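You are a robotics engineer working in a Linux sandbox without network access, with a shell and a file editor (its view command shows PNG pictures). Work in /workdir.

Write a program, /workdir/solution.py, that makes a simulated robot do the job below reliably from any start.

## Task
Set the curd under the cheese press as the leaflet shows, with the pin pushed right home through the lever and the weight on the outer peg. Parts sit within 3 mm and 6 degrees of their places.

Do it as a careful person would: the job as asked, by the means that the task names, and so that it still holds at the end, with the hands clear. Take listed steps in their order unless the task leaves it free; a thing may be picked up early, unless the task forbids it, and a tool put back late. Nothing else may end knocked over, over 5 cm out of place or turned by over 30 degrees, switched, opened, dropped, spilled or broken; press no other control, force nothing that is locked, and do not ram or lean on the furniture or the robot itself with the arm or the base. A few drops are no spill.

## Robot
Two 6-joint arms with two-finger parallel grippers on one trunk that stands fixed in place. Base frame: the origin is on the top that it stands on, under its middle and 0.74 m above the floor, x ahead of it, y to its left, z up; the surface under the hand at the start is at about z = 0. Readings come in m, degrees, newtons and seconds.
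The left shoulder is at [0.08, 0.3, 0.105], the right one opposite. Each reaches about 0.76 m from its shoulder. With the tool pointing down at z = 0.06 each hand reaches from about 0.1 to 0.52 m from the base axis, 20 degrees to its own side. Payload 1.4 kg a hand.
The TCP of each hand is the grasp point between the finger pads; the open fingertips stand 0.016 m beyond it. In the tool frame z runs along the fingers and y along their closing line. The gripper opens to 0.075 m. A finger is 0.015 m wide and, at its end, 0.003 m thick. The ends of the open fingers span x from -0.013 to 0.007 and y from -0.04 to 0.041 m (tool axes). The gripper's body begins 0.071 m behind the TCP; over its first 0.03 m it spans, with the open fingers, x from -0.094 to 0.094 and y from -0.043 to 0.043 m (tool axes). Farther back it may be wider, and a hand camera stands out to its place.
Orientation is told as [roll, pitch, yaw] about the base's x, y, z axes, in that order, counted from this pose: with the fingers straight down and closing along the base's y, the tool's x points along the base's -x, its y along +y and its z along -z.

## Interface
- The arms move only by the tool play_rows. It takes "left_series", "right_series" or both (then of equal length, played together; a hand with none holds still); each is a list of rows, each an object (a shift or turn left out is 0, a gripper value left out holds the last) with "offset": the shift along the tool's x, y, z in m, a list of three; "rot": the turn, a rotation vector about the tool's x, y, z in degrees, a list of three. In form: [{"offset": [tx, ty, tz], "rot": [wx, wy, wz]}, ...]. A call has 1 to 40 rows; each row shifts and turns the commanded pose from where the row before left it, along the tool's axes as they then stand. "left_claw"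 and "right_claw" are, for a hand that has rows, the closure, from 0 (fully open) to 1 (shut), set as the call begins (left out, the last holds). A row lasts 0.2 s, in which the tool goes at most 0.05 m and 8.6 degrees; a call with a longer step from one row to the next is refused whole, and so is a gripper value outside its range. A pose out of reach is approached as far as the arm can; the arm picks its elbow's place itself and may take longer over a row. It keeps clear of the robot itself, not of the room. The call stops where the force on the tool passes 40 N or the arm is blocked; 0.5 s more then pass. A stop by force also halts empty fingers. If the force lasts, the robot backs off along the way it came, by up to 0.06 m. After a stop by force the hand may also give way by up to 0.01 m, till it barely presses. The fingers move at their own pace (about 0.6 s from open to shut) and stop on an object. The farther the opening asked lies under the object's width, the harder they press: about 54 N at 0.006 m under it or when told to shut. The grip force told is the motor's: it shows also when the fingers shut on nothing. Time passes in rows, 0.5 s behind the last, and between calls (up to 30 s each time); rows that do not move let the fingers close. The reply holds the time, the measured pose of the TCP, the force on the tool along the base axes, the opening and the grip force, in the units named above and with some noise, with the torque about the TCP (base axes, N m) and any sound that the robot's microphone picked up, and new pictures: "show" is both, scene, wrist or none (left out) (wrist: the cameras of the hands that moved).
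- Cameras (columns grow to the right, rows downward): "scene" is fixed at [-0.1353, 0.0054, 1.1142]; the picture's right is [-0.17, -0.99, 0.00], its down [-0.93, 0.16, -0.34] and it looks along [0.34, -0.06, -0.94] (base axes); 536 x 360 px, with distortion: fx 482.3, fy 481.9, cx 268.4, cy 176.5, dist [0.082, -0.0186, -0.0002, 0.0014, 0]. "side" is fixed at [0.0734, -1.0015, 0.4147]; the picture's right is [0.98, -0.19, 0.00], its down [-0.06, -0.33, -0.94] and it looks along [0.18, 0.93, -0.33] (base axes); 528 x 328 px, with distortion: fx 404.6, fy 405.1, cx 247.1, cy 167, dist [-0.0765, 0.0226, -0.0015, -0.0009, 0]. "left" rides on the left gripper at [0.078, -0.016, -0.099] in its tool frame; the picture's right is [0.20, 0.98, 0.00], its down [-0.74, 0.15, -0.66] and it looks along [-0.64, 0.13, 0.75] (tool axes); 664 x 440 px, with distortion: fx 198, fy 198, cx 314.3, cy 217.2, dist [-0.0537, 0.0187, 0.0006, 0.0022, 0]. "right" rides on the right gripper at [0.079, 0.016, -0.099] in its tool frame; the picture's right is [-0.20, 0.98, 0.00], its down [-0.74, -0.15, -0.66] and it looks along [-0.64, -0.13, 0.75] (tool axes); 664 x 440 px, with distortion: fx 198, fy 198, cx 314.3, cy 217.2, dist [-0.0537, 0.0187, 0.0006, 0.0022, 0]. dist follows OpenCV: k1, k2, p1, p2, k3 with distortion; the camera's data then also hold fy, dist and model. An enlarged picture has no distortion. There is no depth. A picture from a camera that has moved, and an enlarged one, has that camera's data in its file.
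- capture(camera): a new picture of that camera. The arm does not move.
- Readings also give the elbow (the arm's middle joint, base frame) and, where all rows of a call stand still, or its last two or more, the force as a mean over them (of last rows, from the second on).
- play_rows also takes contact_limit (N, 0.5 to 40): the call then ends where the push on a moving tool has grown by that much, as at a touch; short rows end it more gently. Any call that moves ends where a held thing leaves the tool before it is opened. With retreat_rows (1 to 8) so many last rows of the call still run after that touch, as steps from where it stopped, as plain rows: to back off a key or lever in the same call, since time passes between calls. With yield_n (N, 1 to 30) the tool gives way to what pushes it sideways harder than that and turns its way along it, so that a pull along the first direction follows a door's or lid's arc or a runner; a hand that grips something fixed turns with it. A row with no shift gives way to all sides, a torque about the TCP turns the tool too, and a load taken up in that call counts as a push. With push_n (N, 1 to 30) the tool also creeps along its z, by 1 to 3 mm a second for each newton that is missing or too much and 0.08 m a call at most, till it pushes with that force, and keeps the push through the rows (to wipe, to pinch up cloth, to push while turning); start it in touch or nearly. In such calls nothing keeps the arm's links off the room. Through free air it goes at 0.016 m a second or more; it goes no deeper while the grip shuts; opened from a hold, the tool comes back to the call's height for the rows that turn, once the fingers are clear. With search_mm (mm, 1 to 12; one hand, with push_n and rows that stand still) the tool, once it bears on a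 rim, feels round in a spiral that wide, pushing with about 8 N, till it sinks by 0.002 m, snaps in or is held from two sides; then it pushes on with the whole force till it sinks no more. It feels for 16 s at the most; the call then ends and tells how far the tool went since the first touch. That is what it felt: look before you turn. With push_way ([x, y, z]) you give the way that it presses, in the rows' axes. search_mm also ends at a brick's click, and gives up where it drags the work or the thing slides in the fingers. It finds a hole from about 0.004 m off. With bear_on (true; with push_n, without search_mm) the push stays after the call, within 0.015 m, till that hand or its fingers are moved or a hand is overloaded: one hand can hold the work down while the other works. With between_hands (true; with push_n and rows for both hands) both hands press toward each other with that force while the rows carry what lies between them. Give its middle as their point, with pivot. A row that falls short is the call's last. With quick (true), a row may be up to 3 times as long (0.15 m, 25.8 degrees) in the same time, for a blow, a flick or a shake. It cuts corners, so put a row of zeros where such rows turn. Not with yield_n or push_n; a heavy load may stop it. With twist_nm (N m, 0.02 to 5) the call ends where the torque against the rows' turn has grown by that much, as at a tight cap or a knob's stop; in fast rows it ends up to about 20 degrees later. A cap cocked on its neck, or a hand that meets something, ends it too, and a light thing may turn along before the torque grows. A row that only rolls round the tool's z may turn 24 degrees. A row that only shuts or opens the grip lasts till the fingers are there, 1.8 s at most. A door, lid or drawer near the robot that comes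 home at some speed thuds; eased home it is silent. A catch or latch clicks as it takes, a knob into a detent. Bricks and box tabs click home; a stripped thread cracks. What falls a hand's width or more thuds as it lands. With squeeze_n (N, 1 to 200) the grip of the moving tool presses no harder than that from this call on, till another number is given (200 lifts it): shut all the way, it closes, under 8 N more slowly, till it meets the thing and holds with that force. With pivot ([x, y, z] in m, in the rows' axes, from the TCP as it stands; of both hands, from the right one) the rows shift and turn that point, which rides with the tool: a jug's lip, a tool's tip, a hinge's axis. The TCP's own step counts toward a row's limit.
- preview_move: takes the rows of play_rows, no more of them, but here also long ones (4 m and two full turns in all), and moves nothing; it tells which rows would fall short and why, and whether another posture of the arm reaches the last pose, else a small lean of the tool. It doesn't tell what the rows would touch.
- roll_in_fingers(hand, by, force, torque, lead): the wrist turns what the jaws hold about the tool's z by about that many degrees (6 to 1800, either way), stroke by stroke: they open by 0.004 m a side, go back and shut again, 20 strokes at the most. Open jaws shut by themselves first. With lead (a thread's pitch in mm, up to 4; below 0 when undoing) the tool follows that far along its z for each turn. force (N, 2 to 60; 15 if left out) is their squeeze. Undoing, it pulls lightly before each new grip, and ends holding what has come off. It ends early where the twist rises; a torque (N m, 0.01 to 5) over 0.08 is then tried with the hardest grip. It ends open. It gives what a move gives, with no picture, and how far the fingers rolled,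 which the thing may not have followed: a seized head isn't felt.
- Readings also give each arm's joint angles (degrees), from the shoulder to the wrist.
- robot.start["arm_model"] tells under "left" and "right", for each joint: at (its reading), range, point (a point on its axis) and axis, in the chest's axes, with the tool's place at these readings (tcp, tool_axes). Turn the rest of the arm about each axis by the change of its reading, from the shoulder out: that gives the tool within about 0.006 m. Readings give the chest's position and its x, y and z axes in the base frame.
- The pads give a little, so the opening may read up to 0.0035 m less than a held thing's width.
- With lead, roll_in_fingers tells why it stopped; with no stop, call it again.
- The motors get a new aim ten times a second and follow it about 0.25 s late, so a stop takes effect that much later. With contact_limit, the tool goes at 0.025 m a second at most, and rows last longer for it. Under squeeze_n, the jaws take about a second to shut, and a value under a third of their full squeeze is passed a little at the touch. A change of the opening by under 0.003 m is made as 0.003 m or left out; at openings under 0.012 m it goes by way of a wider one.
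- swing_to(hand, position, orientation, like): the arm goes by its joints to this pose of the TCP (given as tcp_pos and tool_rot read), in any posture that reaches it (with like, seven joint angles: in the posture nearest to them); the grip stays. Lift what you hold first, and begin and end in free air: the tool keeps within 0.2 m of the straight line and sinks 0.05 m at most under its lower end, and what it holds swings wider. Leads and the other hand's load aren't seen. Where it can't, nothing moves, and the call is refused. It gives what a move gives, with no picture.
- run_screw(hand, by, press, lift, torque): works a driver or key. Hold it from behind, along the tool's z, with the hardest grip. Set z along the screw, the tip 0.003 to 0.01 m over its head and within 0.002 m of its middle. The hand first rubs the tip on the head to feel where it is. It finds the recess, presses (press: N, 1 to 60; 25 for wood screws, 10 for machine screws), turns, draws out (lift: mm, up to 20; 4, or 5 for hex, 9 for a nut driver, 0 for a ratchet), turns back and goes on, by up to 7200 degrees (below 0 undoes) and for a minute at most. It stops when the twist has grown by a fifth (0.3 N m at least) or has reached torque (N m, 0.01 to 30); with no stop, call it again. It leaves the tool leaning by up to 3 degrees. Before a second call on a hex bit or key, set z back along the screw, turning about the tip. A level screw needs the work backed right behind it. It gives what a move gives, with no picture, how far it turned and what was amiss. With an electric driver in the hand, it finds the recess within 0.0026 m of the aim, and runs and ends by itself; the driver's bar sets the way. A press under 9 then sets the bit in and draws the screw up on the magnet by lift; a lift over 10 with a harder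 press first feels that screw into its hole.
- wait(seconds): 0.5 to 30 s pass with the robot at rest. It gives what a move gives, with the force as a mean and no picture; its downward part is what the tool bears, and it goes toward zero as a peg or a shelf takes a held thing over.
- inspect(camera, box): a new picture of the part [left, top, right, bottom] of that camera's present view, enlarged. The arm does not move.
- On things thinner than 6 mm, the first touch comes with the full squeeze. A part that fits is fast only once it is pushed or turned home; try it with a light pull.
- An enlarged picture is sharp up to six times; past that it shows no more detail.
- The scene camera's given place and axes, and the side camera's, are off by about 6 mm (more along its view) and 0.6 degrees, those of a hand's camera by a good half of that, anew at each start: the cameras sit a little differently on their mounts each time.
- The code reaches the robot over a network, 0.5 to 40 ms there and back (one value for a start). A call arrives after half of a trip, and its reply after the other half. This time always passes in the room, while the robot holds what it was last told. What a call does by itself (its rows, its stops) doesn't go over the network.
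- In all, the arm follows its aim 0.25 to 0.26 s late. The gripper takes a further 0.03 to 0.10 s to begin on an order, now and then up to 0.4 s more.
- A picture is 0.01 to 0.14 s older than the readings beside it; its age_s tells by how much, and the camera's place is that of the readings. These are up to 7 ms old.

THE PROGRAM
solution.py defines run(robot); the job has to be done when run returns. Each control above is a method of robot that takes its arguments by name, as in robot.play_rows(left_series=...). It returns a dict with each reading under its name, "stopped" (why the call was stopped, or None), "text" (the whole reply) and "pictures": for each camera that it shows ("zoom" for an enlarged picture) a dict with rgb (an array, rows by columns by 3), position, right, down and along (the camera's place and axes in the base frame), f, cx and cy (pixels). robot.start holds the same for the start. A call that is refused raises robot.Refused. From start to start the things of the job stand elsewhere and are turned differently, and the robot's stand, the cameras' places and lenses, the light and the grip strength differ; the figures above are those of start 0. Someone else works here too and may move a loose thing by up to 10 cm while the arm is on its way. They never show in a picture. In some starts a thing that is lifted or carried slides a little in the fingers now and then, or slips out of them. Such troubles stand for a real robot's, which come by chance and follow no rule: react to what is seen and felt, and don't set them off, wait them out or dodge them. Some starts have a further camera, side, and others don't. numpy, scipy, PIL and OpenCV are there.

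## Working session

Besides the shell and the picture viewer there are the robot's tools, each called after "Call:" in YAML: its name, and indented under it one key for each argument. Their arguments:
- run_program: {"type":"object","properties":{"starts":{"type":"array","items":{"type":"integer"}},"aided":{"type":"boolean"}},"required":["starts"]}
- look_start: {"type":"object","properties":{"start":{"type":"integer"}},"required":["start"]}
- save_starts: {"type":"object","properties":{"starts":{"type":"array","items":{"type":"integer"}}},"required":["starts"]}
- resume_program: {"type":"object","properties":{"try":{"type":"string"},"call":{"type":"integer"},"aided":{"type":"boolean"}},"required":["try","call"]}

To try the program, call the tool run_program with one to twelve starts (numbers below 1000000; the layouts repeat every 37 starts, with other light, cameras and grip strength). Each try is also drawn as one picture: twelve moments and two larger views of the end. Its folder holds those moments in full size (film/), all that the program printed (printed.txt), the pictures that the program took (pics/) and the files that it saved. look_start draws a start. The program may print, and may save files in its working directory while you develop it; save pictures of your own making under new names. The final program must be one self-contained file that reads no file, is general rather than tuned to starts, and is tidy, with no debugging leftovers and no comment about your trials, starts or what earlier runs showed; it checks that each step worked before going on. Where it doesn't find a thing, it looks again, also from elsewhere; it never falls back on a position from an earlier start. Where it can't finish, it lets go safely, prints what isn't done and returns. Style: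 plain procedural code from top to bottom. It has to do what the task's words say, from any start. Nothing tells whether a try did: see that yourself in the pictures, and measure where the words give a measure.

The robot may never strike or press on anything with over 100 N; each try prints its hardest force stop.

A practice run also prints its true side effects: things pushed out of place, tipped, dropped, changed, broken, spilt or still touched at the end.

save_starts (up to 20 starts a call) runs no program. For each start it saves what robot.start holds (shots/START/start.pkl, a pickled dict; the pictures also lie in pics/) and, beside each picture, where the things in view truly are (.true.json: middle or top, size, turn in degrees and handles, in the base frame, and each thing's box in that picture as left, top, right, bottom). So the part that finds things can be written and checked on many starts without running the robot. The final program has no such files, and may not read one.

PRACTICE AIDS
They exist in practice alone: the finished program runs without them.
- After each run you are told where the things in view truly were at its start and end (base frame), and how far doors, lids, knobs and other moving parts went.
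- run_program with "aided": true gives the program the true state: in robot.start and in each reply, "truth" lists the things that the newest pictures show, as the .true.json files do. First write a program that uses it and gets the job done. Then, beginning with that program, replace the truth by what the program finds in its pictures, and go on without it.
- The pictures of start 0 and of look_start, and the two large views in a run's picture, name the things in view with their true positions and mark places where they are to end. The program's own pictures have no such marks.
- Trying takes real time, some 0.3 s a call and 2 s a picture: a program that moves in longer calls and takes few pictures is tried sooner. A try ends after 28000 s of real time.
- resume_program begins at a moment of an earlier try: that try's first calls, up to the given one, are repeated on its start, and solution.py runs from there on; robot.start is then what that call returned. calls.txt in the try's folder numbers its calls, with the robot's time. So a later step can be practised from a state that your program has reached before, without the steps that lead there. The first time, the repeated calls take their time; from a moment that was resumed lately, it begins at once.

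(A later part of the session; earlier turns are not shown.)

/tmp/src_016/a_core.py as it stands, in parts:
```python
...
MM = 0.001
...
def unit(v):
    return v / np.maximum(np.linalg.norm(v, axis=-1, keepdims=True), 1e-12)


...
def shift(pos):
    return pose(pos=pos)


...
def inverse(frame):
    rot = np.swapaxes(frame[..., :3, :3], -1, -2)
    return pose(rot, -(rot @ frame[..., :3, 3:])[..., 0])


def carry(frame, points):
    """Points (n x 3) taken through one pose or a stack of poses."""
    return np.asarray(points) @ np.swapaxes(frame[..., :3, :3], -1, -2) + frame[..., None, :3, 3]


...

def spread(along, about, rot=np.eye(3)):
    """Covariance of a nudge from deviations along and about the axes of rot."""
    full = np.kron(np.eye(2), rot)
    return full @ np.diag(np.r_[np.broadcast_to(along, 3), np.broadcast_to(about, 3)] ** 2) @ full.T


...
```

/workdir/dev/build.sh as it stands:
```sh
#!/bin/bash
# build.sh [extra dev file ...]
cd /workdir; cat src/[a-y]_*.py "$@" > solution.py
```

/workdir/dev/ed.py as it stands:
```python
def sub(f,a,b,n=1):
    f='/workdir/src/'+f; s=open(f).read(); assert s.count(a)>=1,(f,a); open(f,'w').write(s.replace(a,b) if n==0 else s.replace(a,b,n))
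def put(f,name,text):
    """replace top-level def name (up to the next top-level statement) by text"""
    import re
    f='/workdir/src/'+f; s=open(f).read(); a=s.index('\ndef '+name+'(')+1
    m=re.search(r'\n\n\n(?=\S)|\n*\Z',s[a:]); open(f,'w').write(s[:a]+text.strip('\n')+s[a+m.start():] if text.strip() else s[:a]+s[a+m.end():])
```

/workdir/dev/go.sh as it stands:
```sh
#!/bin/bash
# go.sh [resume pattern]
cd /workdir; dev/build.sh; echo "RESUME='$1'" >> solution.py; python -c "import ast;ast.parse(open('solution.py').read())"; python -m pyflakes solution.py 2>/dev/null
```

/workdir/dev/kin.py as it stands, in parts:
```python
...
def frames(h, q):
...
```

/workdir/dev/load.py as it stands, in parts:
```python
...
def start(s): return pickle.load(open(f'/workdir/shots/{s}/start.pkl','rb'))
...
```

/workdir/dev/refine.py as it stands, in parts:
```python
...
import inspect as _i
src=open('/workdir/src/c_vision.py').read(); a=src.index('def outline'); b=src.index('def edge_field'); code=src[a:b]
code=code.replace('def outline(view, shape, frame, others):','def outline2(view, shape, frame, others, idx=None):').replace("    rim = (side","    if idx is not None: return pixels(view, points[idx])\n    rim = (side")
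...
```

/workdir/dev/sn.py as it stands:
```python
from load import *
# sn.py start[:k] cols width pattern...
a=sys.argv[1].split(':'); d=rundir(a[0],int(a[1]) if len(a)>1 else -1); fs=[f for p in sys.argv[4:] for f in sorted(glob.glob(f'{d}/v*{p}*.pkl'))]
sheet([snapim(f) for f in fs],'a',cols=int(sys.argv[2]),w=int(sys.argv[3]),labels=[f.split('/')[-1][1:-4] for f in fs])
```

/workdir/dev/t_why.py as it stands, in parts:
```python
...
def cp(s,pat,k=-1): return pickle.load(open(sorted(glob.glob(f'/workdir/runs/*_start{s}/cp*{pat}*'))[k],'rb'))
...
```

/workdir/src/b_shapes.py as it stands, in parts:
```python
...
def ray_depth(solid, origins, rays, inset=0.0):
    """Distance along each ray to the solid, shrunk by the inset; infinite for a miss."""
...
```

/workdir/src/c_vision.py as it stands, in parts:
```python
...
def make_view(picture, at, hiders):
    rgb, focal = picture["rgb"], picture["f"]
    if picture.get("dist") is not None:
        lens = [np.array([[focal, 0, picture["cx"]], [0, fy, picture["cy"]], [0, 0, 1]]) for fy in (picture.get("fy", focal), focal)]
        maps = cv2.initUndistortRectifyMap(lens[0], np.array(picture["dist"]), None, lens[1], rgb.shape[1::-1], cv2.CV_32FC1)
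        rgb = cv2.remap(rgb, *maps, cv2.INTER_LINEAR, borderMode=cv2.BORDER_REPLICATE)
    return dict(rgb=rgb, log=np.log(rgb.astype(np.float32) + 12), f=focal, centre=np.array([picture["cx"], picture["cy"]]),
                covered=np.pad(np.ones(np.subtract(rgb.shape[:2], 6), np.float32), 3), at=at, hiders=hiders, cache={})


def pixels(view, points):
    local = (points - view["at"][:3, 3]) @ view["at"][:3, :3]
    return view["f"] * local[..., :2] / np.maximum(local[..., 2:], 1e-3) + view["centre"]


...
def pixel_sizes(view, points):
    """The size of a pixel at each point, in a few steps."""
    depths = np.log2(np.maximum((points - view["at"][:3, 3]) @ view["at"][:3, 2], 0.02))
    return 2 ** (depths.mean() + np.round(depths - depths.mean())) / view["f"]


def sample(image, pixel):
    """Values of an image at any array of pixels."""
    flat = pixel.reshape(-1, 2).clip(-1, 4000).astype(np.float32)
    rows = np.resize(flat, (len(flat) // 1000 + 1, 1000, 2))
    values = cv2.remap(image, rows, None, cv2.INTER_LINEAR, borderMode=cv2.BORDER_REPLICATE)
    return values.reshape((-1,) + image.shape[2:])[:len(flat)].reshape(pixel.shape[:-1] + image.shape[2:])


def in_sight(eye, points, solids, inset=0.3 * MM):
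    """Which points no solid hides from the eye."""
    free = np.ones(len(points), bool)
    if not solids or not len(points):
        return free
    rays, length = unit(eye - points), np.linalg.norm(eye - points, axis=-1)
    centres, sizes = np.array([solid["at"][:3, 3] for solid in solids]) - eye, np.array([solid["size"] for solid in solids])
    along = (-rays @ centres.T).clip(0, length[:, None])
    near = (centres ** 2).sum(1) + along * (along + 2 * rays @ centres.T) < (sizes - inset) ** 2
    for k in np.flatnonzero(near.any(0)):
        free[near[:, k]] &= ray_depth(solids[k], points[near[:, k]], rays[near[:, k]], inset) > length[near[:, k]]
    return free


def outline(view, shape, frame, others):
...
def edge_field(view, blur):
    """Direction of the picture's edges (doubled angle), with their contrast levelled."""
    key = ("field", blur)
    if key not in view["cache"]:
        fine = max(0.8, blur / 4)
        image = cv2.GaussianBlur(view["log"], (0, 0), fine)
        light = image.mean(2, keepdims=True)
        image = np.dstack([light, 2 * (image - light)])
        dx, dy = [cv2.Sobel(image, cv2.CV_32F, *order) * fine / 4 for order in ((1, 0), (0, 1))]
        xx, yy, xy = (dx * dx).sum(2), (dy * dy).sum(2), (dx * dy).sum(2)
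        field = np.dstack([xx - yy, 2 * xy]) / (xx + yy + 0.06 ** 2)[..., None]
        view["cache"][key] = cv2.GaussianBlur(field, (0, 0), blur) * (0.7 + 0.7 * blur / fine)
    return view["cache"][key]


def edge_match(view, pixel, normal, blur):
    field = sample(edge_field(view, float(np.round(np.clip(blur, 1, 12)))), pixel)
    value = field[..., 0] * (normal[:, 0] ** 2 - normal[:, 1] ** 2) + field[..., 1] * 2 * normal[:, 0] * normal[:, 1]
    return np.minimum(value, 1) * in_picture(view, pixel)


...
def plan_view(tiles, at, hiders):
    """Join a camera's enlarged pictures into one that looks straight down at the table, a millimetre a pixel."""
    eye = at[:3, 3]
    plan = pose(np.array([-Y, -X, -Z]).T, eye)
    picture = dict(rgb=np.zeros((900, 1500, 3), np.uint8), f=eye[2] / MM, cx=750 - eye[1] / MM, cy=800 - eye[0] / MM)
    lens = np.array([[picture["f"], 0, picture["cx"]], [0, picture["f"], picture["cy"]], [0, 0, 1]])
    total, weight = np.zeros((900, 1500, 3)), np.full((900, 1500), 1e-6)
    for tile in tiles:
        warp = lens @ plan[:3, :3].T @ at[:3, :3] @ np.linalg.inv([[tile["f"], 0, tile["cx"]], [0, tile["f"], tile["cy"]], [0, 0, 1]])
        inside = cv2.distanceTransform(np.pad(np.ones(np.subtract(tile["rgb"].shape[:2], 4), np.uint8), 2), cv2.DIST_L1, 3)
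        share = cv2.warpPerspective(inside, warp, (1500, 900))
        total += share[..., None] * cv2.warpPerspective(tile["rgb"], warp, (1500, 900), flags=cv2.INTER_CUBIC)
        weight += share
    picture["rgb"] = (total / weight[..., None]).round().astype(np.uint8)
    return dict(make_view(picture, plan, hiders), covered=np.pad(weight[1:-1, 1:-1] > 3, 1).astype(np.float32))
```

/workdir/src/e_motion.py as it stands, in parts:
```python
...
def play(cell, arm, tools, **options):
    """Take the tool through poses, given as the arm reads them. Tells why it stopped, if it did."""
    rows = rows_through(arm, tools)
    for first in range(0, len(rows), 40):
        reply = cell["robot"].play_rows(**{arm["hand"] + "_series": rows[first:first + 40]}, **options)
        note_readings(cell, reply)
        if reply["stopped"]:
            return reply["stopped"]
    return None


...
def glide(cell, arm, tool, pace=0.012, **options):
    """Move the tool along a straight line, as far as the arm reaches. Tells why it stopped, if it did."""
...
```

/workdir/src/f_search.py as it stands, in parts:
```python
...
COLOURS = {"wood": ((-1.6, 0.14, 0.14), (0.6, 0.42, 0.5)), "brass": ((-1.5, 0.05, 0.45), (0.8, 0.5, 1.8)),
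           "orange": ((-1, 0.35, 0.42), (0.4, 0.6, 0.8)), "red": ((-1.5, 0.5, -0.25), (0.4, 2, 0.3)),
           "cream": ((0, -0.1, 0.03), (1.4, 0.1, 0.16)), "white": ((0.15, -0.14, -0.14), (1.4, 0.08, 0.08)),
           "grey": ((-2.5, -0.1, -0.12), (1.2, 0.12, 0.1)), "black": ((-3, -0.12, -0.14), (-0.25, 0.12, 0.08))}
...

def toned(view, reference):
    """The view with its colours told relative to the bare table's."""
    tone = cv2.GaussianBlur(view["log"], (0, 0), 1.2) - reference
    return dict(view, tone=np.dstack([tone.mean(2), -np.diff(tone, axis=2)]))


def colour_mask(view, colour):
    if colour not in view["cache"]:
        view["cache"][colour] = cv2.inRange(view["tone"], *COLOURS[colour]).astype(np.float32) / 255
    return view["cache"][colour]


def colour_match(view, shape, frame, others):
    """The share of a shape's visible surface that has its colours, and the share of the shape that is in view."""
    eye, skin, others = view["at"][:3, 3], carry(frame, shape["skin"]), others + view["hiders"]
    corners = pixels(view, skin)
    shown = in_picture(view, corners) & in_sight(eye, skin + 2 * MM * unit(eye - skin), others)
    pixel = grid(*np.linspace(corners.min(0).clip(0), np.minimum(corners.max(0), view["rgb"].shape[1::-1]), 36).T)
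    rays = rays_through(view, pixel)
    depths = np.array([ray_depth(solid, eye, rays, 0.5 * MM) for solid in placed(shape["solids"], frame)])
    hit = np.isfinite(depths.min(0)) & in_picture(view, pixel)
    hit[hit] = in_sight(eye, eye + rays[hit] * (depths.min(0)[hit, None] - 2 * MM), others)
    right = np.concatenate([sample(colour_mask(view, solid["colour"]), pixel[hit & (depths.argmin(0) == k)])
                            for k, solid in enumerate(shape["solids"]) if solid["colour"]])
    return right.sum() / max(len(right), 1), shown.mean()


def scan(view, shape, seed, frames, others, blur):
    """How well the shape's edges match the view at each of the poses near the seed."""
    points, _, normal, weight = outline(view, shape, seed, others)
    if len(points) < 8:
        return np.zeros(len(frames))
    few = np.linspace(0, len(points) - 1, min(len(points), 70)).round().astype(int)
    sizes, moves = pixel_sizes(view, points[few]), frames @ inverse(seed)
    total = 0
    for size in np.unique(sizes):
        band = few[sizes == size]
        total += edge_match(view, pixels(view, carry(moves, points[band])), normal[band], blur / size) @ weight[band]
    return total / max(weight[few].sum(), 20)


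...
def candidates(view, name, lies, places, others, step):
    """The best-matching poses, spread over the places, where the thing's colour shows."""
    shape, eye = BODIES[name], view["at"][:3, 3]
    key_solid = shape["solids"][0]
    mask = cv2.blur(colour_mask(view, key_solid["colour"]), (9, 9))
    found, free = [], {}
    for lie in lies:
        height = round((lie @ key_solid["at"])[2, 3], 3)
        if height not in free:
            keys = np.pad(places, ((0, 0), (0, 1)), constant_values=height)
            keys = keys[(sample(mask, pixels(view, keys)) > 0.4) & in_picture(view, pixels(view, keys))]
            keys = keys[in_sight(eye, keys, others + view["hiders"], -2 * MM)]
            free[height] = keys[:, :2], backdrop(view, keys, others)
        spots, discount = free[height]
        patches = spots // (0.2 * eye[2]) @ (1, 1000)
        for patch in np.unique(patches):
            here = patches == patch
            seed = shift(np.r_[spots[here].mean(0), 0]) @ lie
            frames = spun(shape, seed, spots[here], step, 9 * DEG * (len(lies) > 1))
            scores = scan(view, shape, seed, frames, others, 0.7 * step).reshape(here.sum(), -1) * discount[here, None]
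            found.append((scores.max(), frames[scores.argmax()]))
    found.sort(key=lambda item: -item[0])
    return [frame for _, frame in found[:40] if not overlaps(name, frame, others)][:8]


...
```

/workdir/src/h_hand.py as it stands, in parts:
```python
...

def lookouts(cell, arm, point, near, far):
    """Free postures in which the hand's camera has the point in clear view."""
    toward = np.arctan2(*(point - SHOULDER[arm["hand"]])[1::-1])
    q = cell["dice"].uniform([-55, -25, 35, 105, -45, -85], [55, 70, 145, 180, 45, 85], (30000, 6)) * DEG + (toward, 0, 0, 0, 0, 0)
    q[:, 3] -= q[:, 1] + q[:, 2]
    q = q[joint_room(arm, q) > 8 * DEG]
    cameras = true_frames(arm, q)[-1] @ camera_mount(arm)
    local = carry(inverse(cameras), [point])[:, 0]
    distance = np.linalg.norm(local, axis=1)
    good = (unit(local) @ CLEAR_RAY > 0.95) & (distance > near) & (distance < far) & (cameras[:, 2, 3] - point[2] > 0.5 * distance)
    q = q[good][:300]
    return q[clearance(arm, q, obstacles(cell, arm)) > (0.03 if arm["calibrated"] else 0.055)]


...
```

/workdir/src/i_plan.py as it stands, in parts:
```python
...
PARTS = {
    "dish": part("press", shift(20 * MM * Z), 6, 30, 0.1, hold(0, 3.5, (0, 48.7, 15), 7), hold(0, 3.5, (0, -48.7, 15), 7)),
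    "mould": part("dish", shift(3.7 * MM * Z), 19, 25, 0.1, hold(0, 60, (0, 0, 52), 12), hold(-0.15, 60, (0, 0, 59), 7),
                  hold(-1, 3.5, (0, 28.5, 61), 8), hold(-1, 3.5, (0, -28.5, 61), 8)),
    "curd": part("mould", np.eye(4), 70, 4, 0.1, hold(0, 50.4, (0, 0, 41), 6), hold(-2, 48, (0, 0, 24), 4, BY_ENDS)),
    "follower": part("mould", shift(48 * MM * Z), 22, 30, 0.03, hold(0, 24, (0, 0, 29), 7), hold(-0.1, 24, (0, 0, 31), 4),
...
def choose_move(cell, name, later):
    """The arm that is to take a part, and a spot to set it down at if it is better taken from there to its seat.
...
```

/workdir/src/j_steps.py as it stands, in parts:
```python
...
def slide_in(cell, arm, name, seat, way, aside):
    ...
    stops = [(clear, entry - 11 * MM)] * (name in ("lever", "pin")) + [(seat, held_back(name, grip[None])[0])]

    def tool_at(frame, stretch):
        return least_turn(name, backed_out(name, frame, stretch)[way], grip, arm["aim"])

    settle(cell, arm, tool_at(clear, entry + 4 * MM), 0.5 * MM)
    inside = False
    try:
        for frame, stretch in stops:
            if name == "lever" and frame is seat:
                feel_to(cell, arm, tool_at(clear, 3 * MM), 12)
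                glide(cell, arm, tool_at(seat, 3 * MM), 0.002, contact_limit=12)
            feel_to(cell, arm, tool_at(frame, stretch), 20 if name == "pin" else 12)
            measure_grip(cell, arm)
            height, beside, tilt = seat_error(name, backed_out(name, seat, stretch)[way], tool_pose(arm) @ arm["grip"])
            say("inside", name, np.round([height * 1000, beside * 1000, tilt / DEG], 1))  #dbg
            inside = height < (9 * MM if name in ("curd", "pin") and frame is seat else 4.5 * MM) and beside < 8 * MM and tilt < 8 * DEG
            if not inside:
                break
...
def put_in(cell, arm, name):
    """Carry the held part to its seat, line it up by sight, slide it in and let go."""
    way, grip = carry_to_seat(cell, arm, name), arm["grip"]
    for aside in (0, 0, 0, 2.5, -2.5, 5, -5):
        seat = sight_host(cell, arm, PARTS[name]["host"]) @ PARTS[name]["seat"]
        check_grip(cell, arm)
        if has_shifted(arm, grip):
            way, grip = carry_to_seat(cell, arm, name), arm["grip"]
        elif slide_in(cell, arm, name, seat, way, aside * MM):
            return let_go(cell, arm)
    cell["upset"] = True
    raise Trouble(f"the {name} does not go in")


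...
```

```bash
cd /workdir/dev; python - <<'E'
from ed import *
sub('f_search.py','''    sizes, moves = pixel_sizes(view, points[few]), frames @ inverse(seed)
    total = 0
    for size in np.unique(sizes):
        band = few[sizes == size]
        total += edge_match(view, pixels(view, carry(moves, points[band])), normal[band], blur / size) @ weight[band]
''','''    sizes, local, total = pixel_sizes(view, points[few]), carry(inverse(seed), points), np.zeros(len(frames))
    for size in np.unique(sizes):
        band = few[sizes == size]
        for batch in batches(len(frames), 1000):
            total[batch] += edge_match(view, pixels(view, carry(frames[batch], local[band])), normal[band], blur / size) @ weight[band]
''')
sub('a_core.py','''def spread(along''','''def batches(count, size):
    return [slice(first, first + size) for first in range(0, count, size)]


def spread(along''')
sub('e_motion.py','''    for first in range(0, len(rows), 40):
        reply = cell["robot"].play_rows(**{arm["hand"] + "_series": rows[first:first + 40]}, **options)''','''    for batch in batches(len(rows), 40):
        reply = cell["robot"].play_rows(**{arm["hand"] + "_series": rows[batch]}, **options)''')
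sub('c_vision.py','''        image = cv2.GaussianBlur(view["log"], (0, 0), fine)
        light = image.mean(2, keepdims=True)
        image = np.dstack([light, 2 * (image - light)])
        dx, dy = [cv2.Sobel(image, cv2.CV_32F, *order) * fine / 4 for order in ((1, 0), (0, 1))]
        xx, yy, xy = (dx * dx).sum(2), (dy * dy).sum(2), (dx * dy).sum(2)
''','''        light, xx, yy, xy = view["log"].mean(2), 0, 0, 0
        for k in range(4):
            image = cv2.GaussianBlur(2 * (view["log"][..., k] - light) if k < 3 else light, (0, 0), fine)
            dx, dy = [cv2.Sobel(image, cv2.CV_32F, *order, scale=fine / 4) for order in ((1, 0), (0, 1))]
            xx, yy, xy = xx + dx * dx, yy + dy * dy, xy + dx * dy
''')
sub('c_vision.py','''    total, weight = np.zeros((900, 1500, 3)), np.full((900, 1500), 1e-6)''','''    total, weight = np.zeros((900, 1500, 3), np.float32), np.full((900, 1500), 1e-6, np.float32)''')
sub('c_vision.py','''    picture["rgb"] = (total / weight[..., None]).round().astype(np.uint8)
    return dict(make_view(picture, plan, hiders), covered=np.pad(weight[1:-1, 1:-1] > 3, 1).astype(np.float32))''',
'''    total /= weight[..., None]
    picture["rgb"] = cv2.convertScaleAbs(total)
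    return dict(make_view(picture, plan, hiders), covered=np.pad(weight[1:-1, 1:-1] > 3, 1).astype(np.uint8))''')
sub('c_vision.py','np.subtract(rgb.shape[:2], 6), np.float32), 3)','np.subtract(rgb.shape[:2], 6), np.uint8), 3)')
put('f_search.py','toned','''
def toned(view, reference):
    """The view with its colours told relative to the bare table's."""
    tone = cv2.GaussianBlur(view["log"], (0, 0), 1.2)
    tone -= reference
    return dict(view, tone=cv2.transform(tone, np.array([[1 / 3, 1 / 3, 1 / 3], [1, -1, 0], [0, 1, -1]])))
''')
sub('f_search.py','''cv2.inRange(view["tone"], *COLOURS[colour]).astype(np.float32) / 255''','''cv2.inRange(view["tone"], *COLOURS[colour])''')
sub('f_search.py','''    return right.sum() / max(len(right), 1), shown.mean()''','''    return right.sum() / 255 / max(len(right), 1), shown.mean()''')
sub('f_search.py','''(sample(mask, pixels(view, keys)) > 0.4)''','''(sample(mask, pixels(view, keys)) > 100)''')
E
python t_mem.py 2; cat > t_mem2.py <<'E'
import resource,tracemalloc
from t_why import *
tracemalloc.start()
def rep(x): print(x,resource.getrusage(0).ru_maxrss//1024,[v>>20 for v in tracemalloc.get_traced_memory()]); tracemalloc.reset_peak()
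for n in PARTS:
    cell=cp(4,n); rep('load'); choose_move(cell,n,cell); rep(n)
a=cell['arms']['left']; lookouts(cell,a,np.array([.3,0,.1]),.2,.36); rep('lookouts')
E
python t_mem2.py | grep -v "load\|choose"
```

```text
base 99
view 174 [36, 68] 0
feet [ 13.8 -12.3   0.    0.   -0.    0.1] 0.68
press 268 [83, 141] 2
leaflet 331 [95, 224] 7
cheeses 331 [96, 107] 8
dish 343 [98, 177] 9
curd 343 [99, 108] 9
lever 343 [100, 114] 10
follower 343 [100, 110] 10
pin 343 [101, 111] 11
slate 343 [103, 119] 11
weight 343 [103, 119] 12
mould 377 [103, 216] 13
pin rest 377 [103, 197] 17
rod rest 377 [103, 142] 19
lever rest 536 [103, 425] 34
rod 536 [103, 234] 35
['wood', ('field', 6.0), ('field', 2.0), ('soft', 1), ('field', 1.0), 'white', ('field', 3.0), 'orange', 'grey', 'cream', 'brass', 'red', 'black'] {'leaflet': np.float64(0.955059552508837), 'cheeses': np.float64(0.782560555171845), 'dish': np.float64(0.9256234441338206), 'curd': np.float64(0.8947463928880476), 'lever': np.float64(0.7573512258417154), 'follower': np.float64(0.8459666069189993), 'pin': np.float64(0.768637313302913), 'slate': np.float64(0.8851964855595529), 'weight': np.float64(0.8952801577857052), 'mould': np.float64(0.7550802934816749), 'pin rest': np.float64(0.683775672703897), 'rod rest': np.float64(0.8796149372836237), 'lever rest': np.float64(0.799372720703545), 'rod': np.float64(0.6951717666385107)}
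dish 116 [2, 16]
mould 156 [2, 52]
curd 156 [2, 30]
follower 168 [2, 53]
rod 175 [2, 59]
lever 175 [2, 23]
pin 175 [2, 56]
weight 175 [2, 45]
lookouts 175 [2, 47]
```

```bash
cd /workdir/dev; python - <<'E'
from ed import *
sub('f_search.py','found.append((scores.max(), frames[scores.argmax()]))','found.append((scores.max(), frames[scores.argmax()].copy()))')
E
python t_mem.py 2 | cut -c1-100 | paste - - - - ; python t_mem.py 13 | cut -c1-100 | paste - - - -
```

```text
base 99	view 173 [36, 68] 0	feet [ 13.8 -12.3   0.    0.   -0.    0.1] 0.68	press 267 [83, 140] 2
leaflet 278 [95, 156] 7	cheeses 278 [96, 106] 8	dish 342 [98, 177] 8	curd 342 [99, 108] 9
lever 342 [100, 109] 10	follower 342 [100, 110] 10	pin 342 [101, 111] 11	slate 342 [103, 119] 11
weight 342 [103, 119] 11	mould 396 [103, 216] 12	pin rest 396 [103, 140] 17	rod rest 396 [103, 142] 18
lever rest 396 [103, 143] 32	rod 407 [103, 234] 33	['wood', ('field', 6.0), ('field', 2.0), ('soft', 1), ('field', 1.0), 'white', ('field', 3.0), 'oran	
base 99	view 174 [36, 69] 0	feet [-3.1 14.6 -0.   0.   0.  -0.7] 0.85	press 268 [83, 140] 2
leaflet 269 [95, 156] 8	cheeses 269 [96, 106] 8	dish 323 [98, 184] 9	curd 323 [99, 108] 9
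lever 323 [100, 109] 11	follower 323 [100, 111] 11	pin 323 [101, 111] 11	slate 323 [103, 118] 12
weight 323 [103, 118] 12	mould 355 [103, 225] 13	pin rest 355 [103, 141] 19	rod rest 355 [103, 143] 20
lever rest 355 [103, 144] 36	rod 404 [103, 240] 37	['wood', ('field', 6.0), ('field', 2.0), ('soft', 1), ('field', 1.0), 'white', ('field', 3.0), 'oran	
```

```bash
cd /workdir; grep -n -B14 -A22 "TROUBLE" runs/024_start5/log.txt | grep -v "press \|settle" | cut -d- -f2- | tr -s ' ' | tr '\n' '|' | sed 's/|\[v\([0-9]*\)_[a-z_ ]*\]/ v\1/g' | tr '|' '\n' | cut -c1-140; echo; grep -B16 -A8 "TROUBLE" runs/024_start9/log.txt | grep -v "^\[\|press \|settle" | cut -c1-140; echo; grep -B8 -A5 "TROUBLE" runs/024_start14/log.txt | cut -c1-140
```

```text
look pin 0.81 [-0.5 -0.6 1.4 -0.4 -0.2 -3.1] [ 381.4 -163.8 11.2] v083
plan right 4.99 65 [ 3. 23. 106. 52. -18. 76.] vetoes 0
look pin 0.82 [ 0.6 0.8 0.6 -0.8 -0.3 0.1] [ 381.9 -163. 11.6] v084
plan right 5.25 65 [ 4. 22. 106. 52. -17. 76.] vetoes 0
feel [-0.5 0.6 -1.1 -0. 0.2 -0.1] [ 0.3 -0.3 0.7] None
closed pin 0.0184 [-0.2 -0.1 -1.1 -0. 0.2 -0.2] v085
grip pin 0.86 0.86 [-1.1 -0.1 2.4 0.2 -3.9 -0.5] 0.0184
plan right 2.75 0 [ 75. -4. 107. 51. 20. -103.] vetoes 0
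TEXT 308 play_rows ['stopped in row 8 (right hand): the held thing left the tool; the commanded pose is now the measured one']
305:TROUBLE stopped in row 8 (right hand): the held thing left the tool; the commanded pose is now the measured one v086
placed lever [0.63 0.68 0.99] [-0. 2.4 -2.2 -0.1 -0.6 -1.4] v087
seated lever [-2.2 2.4 1.5]
===== pin
survey {'leaflet': 0.86, 'cheeses': 0.78, 'dish': 0.9, 'curd': 0.9, 'lever': 0.78, 'follower': 0.87, 'pin': 0.73, 'slate': 0.95, 'weight': 0
choose pin [-inf 5.06] 6.56 right None
checkpoint 320 pin
TEXT 322 play_rows ["right hand out of reach, approached as far as the arm can: row 8 (row 8: the arm can't take that pose from this posture
plan right 5.06 44 [12. 25. 96. 50. 10. 63.] vetoes 0
look pin 0.89 [ 0.2 -0.7 -0.3 0. 0. 0.3] [ 459.9 -236.7 9.5] v089
plan right 4.97 44 [12. 25. 96. 50. 10. 63.] vetoes 0
look pin 0.92 [ 0.2 -1. -0.1 -0.1 -0.1 0. ] [ 460.1 -237.6 9.5] v090
plan right 4.93 44 [12. 25. 96. 50. 10. 63.] vetoes 0
feel [-0.3 0.5 -1.3 -0. -0.1 0.1] [0. 0.4 1.5] None
closed pin 0.0184 [-1. 1. -0.8 0. -0.1 -0.2]

grip lever 0.78 0.78 [ 0.2 -0.   0.  -0.   0.3  0.1] 0.0134
feel [-0.9 -4.  -4.3 -2.   0.1 -0.2] [-3.1 -6.3  0.8] None
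feel [-0.7 -3.7 -0.5 -0.8  0.2 -0.2] [ 0.6 -0.1  5.2] None
feel [-0.3 -1.7  0.7 -0.3 -0.1  0.1] [1.2 2.5 4.9] None
grip lever 0.53 0.68 [-0.4 -0.1  0.9  0.1 -5.8  0.1] 0.0136
inside lever [11.8  2.9  6.1]
grip lever 0.69 0.7 [-0.3  0.  -0.5 -0.  -0.6 -0.1] 0.0136
TROUBLE the lever cannot be put in as it is held
plan right 1.47 97 [ 98. -15. 141.  49.   3.  79.] vetoes 0
grip lever 0.59 0.62 [ 0.1  0.1  0.   0.1  0.1 -0.2] 0.0136
feel [ 0.2  0.  -3.1  0.   0.   0.3] [-0.3 -3.9  1.1] stopped in row 3 (right hand): the force on the tool changed by as much as was asked; 
feel [ 0.4  0.1 -3.2  0.1  0.1  0.3] [ 0.3 -2.1  0.9] stopped in row 1 (right hand): the force on the tool changed by as much as was asked; 
===== lever

===== follower
choose follower [4.33 3.27] 5.83 left None
checkpoint 172 follower
plan left 0.16 34 [ -69.   60.   47.   50.   36. -121.] vetoes 1
look follower 0.01 [ 4.7 -2.9 13.9  7.6 -0.  -0. ] [ 162.4 -300.2   31.8]
[v050_look_follower]
search near follower 0.87
[v051_wide_follower]
TROUBLE the follower cannot be taken as planned
===== follower
choose follower [-inf 4.65] 6.15 right None
checkpoint 181 follower
plan right 4.26 14 [ 12.  -5. 142.  68.  21. -41.] vetoes 1
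look follower 0.88 [ 0.4  1.9  3.6 -0.3  0.4  0. ] [ 157.3 -364.4   22. ]
```

```bash
cd /workdir/dev; python - <<'E'
from ed import *
put('c_vision.py','in_sight','''
def in_sight(eye, points, solids, inset=0.3 * MM):
    """Which points no solid hides from the eye."""
    free = np.ones(len(points), bool)
    centres, sizes = np.reshape([solid["at"][:3, 3] for solid in solids], (-1, 3)) - eye, np.array([solid["size"] for solid in solids])
    for batch in batches(len(points), 5000):
        some = points[batch]
        rays, length = unit(eye - some), np.linalg.norm(eye - some, axis=-1)
        along = (-rays @ centres.T).clip(0, length[:, None])
        near = (centres ** 2).sum(1) + along * (along + 2 * rays @ centres.T) < (sizes - inset) ** 2
        for k in np.flatnonzero(near.any(0)):
            free[batch][near[:, k]] &= ray_depth(solids[k], some[near[:, k]], rays[near[:, k]], inset) > length[near[:, k]]
    return free
''')
E
python t_mem.py 2 | cut -c1-100 | paste - - - - ; cd ..; for d in runs/02[034]_start*; do echo -n "${d#runs/}: "; grep -h "^inside" $d/log.txt | sed 's/inside //' | tr -s ' ' | awk '{gsub(/[\[\]]/," "); printf "%s %s/%s/%s; ", substr($1,1,3),$2,$3,$4}'; echo; done;  grep -B40 -m1 "TROUBLE" runs/024_start9/log.txt | grep -v "TEXT" | cut -c1-140 | tr -s ' '| tr '\n' '|' | sed 's/|\[v\([0-9]*\)_[a-z_ ]*\]/ v\1/g' | tr '|' '\n'
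```

```text
base 99	view 174 [36, 68] 0	feet [ 13.8 -12.3   0.    0.   -0.    0.1] 0.68	press 268 [83, 140] 2
leaflet 278 [95, 156] 7	cheeses 278 [96, 106] 7	dish 278 [98, 109] 8	curd 278 [99, 108] 9
lever 278 [100, 109] 9	follower 278 [100, 110] 9	pin 278 [101, 111] 10	slate 278 [103, 113] 10
weight 278 [103, 114] 11	mould 278 [103, 117] 12	pin rest 278 [103, 115] 16	rod rest 278 [103, 115] 17
lever rest 278 [103, 121] 31	rod 279 [103, 118] 32	['wood', ('field', 6.0), ('field', 2.0), ('soft', 1), ('field', 1.0), 'white', ('field', 3.0), 'oran	
020_start1: dis 1./0.7/0.6; mou 0.7/0.5/0.2; cur 0.4/1.1/0.1; fol -0.3/0.3/0.4; rod 0.1/0.5/0.2; lev 1.2/3.3/0.4; lev -0.6/1.8/0.2; pin 1.4/0.5/0.7; pin -0./0.9/0.8; wei -0.2/0.2/0.2; 
020_start11: dis 0.9/1.7/0.4; mou 0.9/1.3/0.2; cur -0.7/2.5/0.7; fol -0.3/1.5/0.1; rod 0.4/1.1/0.4; lev -1.1/4.3/0.4; lev 1.6/1.1/0.9; 
020_start15: dis 0.3/0.4/0.2; mou 1.4/0.2/0.2; cur 0.1/2./0.5; fol 1.3/0.8/0.3; rod -1./0.2/0.4; 
020_start6: dis -0./0.7/0.3; mou 0.5/1.3/0.2; cur 0.2/0.3/0.3; fol 0.7/0.2/0.2; rod -0.4/0.4/0.4; lev 0.8/4.1/0.3; lev 1.3/0.5/0.4; pin 1./0.8/1.; pin 0.8/0.8/0.3; wei 1.4/1.4/0.1; 
023_start11: dis 1./1.2/0.2; mou 0.4/1.4/0.1; cur -1./0.5/1.; fol 1.2/1./0.3; rod 1./1.2/0.4; lev 2.6/4.1/0.9; lev 1./0.3/0.6; pin 3.8/1.6/0.4; pin 0.8/1.1/1.5; wei -1.2/0.8/0.3; 
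023_start12: dis 1.6/1.2/0.2; mou 0.6/0.6/0.4; cur 2.2/2.7/0.6; fol 1.6/1./0.6; rod -0.8/1.5/0.2; lev 2.3/2.7/0.9; lev 2.8/0.9/0.6; pin 0.4/0.9/0.4; pin 2.8/0.4/1.8; wei -0.5/0.4/0.4; 
023_start15: dis 0.9/0.9/0.2; mou 0.6/0.7/0.3; cur 1.1/2.7/0.7; fol 0.5/0.6/0.1; rod 0.2/0.7/0.5; lev 2.1/3./0.3; lev 0.5/0.7/0.3; pin 1.5/0.6/0.4; pin 0.9/1.1/0.3; wei 0.6/1.3/0.4; 
023_start18: dis 0./1./0.2; mou 1.7/0.4/0.2; cur 1.4/1.1/0.7; fol 1.6/0.4/0.6; rod 0.7/0.6/0.6; lev 0.5/2.3/0.7; lev -1.5/0.7/0.8; pin -0.7/1./0.3; pin 0.1/0.4/0.3; wei 0.4/1.1/0.2; 
024_start13: 
024_start14: dis -0.4/0.8/0.1; mou 1.4/1.2/0.4; cur -0.2/1.8/0.7; fol 0.3/1.3/0.2; rod -0.3/0.9/0.4; lev 0.6/3.8/0.7; lev 0.8/0.6/0.8; pin 1.1/1.4/0.6; pin -0.9/0.8/0.; wei -1./1.3/0.3; 
024_start2: 
024_start3: dis 0.9/0.7/0.9; mou 0.1/2./0.3; cur 0.3/0.9/0.1; fol -0.9/1./0.5; rod 0.9/1.8/0.3; lev 2.2/3.2/0.5; lev 0.4/0.1/0.1; pin -0.1/1.7/1.2; pin -1.5/1.2/0.8; wei -1.2/1.6/0.6; 
024_start4: dis 2.6/1.1/1.4; mou 0.4/1.3/0.4; cur 1.7/0.5/0.3; fol 0.6/0.2/0.4; rod 1.1/0.8/0.2; lev 1.8/3.8/0.5; lev 1.9/1.5/0.6; pin 0.6/1.4/0.4; pin 0.2/2.7/0.4; wei -0.4/1.8/0.5; 
024_start5: dis 0.5/1.2/0.4; mou 2./1.1/0.1; cur -1.1/1.5/0.3; fol 1.2/0.6/0.3; rod 0.2/2./0.3; lev -0.7/4.3/0.5; lev 1.2/0.7/0.6; pin 0.6/0.8/0.2; pin 2.3/1.1/1.3; wei 1.2/0.9/0.3; 
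024_start7: dis -0.2/0.7/0.1; mou 0.1/1.6/0.3; cur -0.3/1.4/0.2; fol -0.1/0.8/0.5; rod 1.2/0.9/0.3; lev 1.2/4.3/0.6; lev 1.4/1.1/0.5; pin 4.3/1.5/0.4; pin -1.1/1.6/1.7; wei -0.2/0.5/0.7; 
024_start9: dis -0.7/0.9/0.1; mou 0.2/1.1/0.; cur 1.2/1.1/0.3; fol 1.1/0.5/0.2; rod -0.9/1.5/0.3; lev 13.6/2.4/5.8; lev 4.5/3.9/1.2; lev 14.5/0.2/6.7; lev 11.8/2.9/6.1; lev 2.3/2.8/0.6; lev 0.4/0.8/0.4; pin 1.4/1./0.5; pin -1.1/1.1/0.3; wei -1.3/0.7/0.7; 
inside lever [13.6 2.4 5.8]
press 0.83 [ 0.2 0.1 -0. 0. -0. -0.1] v079 v080 v081
grip lever 0.73 0.73 [ 0.1 -0.1 0.3 -0. -0.4 0.1] 0.0134
settle [-0.88 -0.06 0.82 0.2 0.08 0.03] 4
feel [ 0.7 -0.3 -1.7 -1. -0.2 -0.5] [-2.2 -4.3 -4.4] None v082 v083
grip lever 0.74 0.75 [-0. 0.1 -0.2 -0.1 -0. -0. ] 0.0134
inside lever [4.5 3.9 1.2]
press 0.79 [ 0.5 -0.1 -0.2 -0. 0. -0.2] v084 v085 v086
grip lever 0.7 0.69 [ 0.1 0. -0. 0. 0.1 -0. ] 0.0134
settle [ 0.29 -0.02 -0.24 -0.2 0.01 0.18] 3
feel [-0.9 -5. -3.3 -1.7 -0.3 -0.3] [-3.5 -6.3 -0.1] None
feel [-0.8 -4.5 -0.2 -1. 0.5 -0.3] [1.6 2.2 5. ] None v087
grip lever 0.6 0.76 [-0.5 0. 0.1 0.1 -5.6 0. ] 0.0136
inside lever [14.5 0.2 6.7]
press 0.82 [ 0.3 0.3 -0.3 0. 0. -0.2] v088 v089
grip lever 0.78 0.78 [ 0.2 -0. 0. -0. 0.3 0.1] 0.0134
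settle [ 0.22 0.2 0.42 0.14 -0.02 -0.07] 4
feel [-0.9 -4. -4.3 -2. 0.1 -0.2] [-3.1 -6.3 0.8] None
feel [-0.7 -3.7 -0.5 -0.8 0.2 -0.2] [ 0.6 -0.1 5.2] None
feel [-0.3 -1.7 0.7 -0.3 -0.1 0.1] [1.2 2.5 4.9] None v090 v091
grip lever 0.53 0.68 [-0.4 -0.1 0.9 0.1 -5.8 0.1] 0.0136
inside lever [11.8 2.9 6.1]
press 0.84 [ 0.3 -0.2 -0.5 0. 0.2 -0.3] v092 v093 v094
grip lever 0.69 0.7 [-0.3 0. -0.5 -0. -0.6 -0.1] 0.0136
TROUBLE the lever cannot be put in as it is held
```

```bash
cd /workdir/dev; python sn.py 9 3 440 074 076 077 078 082 085 087 089 090; grep -B22 -m1 "inside lever" ../runs/024_start9/log.txt | grep -v "TEXT" | cut -c1-140 | tr -s ' '| tr '\n' '|' | sed 's/|\[v\([0-9]*\)_[a-z_ ]*\]/ v\1/g' | tr '|' '\n'
```

```text
plan right 4.48 131 [ 30. 33. 84. 49. -17. -61.] vetoes 0
settle [ 0.06 -0.06 -0.5 -0.03 -0.02 -0.04] 4
feel [ 0.2 -0.3 -3. -0.3 0.2 -0.4] [-1.8 -1.9 1. ] None
feel [ 0.1 -0.6 0.8 -0.1 -0.2 -0. ] [-5.7 -3.4 -0.6] None
closed lever 0.0134 [ 0.1 -0.4 0.7 -0.1 -0.2 0.1] v072
grip lever 0.76 0.76 [-0.6 1.2 0.1 -0.1 -1.2 -0.1] 0.0134
plan right 2.61 0 [ 61. 17. 77. 66. -9. -26.] vetoes 0 v073 v074
grip lever 0.69 0.75 [-0.1 -0.1 -0.1 -0. -0.1 0. ] 0.0134
press 0.75 [ 0.9 -0.1 0.2 0. -0.1 -0.2] v075 v076
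grip lever 0.75 0.75 [ 0. -0. 0.1 0. 0. 0. ] 0.0134
settle [-0.2 -0.17 -0.65 -0.12 0.23 -0.05] 4
feel [-1.5 -6.9 -4.7 -2.4 0.1 -0.2] [-1.7 -5.8 -0.6] None
feel [-1.2 -6.3 -1.6 -1.5 0.5 -0.3] [1.6 1.3 4.8] None
feel [-2. -4.7 -1. -1.2 0.2 -0. ] [2.7 3.5 4.7] None v077 v078
grip lever 0.61 0.74 [-0.5 0.1 -0. 0.2 -4.6 0.1] 0.0134
inside lever [13.6 2.4 5.8]
```

View /workdir/pics/a.png

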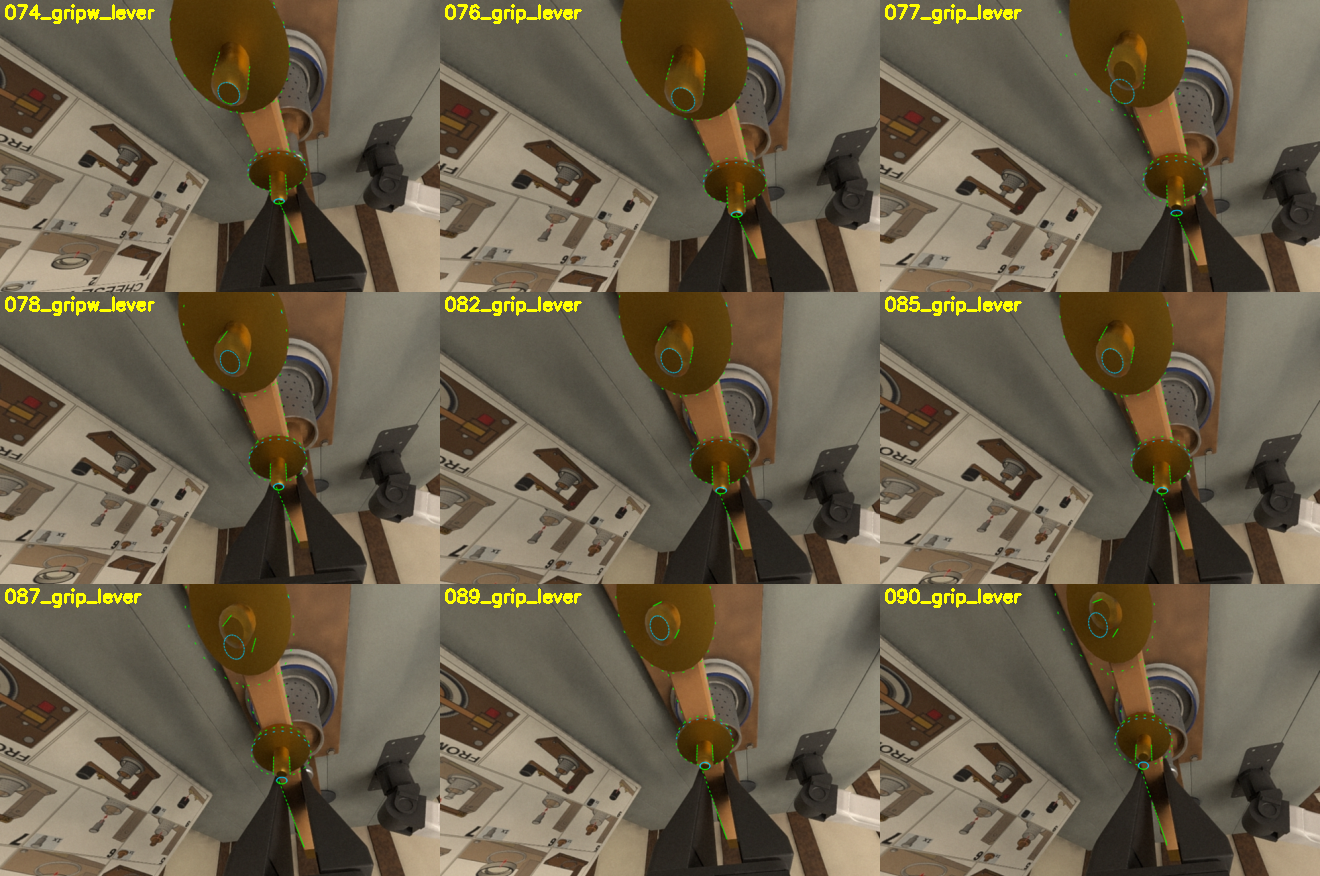

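```bash
cd /workdir/dev; python - <<'E'
from ed import *
sub('j_steps.py','''    try:
        for frame, stretch in stops:
''','''    try:
        if name == "lever":  # should its nose bear on a cheek of the fork, a sweep to both sides lets it drop in
            for sweep in (0, 4, -4, 0):
                glide(cell, arm, tool_at(clear @ shift(sweep * MM * Y), entry - 5 * MM), 0.003)
        for frame, stretch in stops:
''')
sub('j_steps.py','(0, 0, 0, 2.5, -2.5, 5, -5)','(0, 0, 2.5, -2.5, 0, 5, -5)')
E
./go.sh
```

```text
(no output)
```

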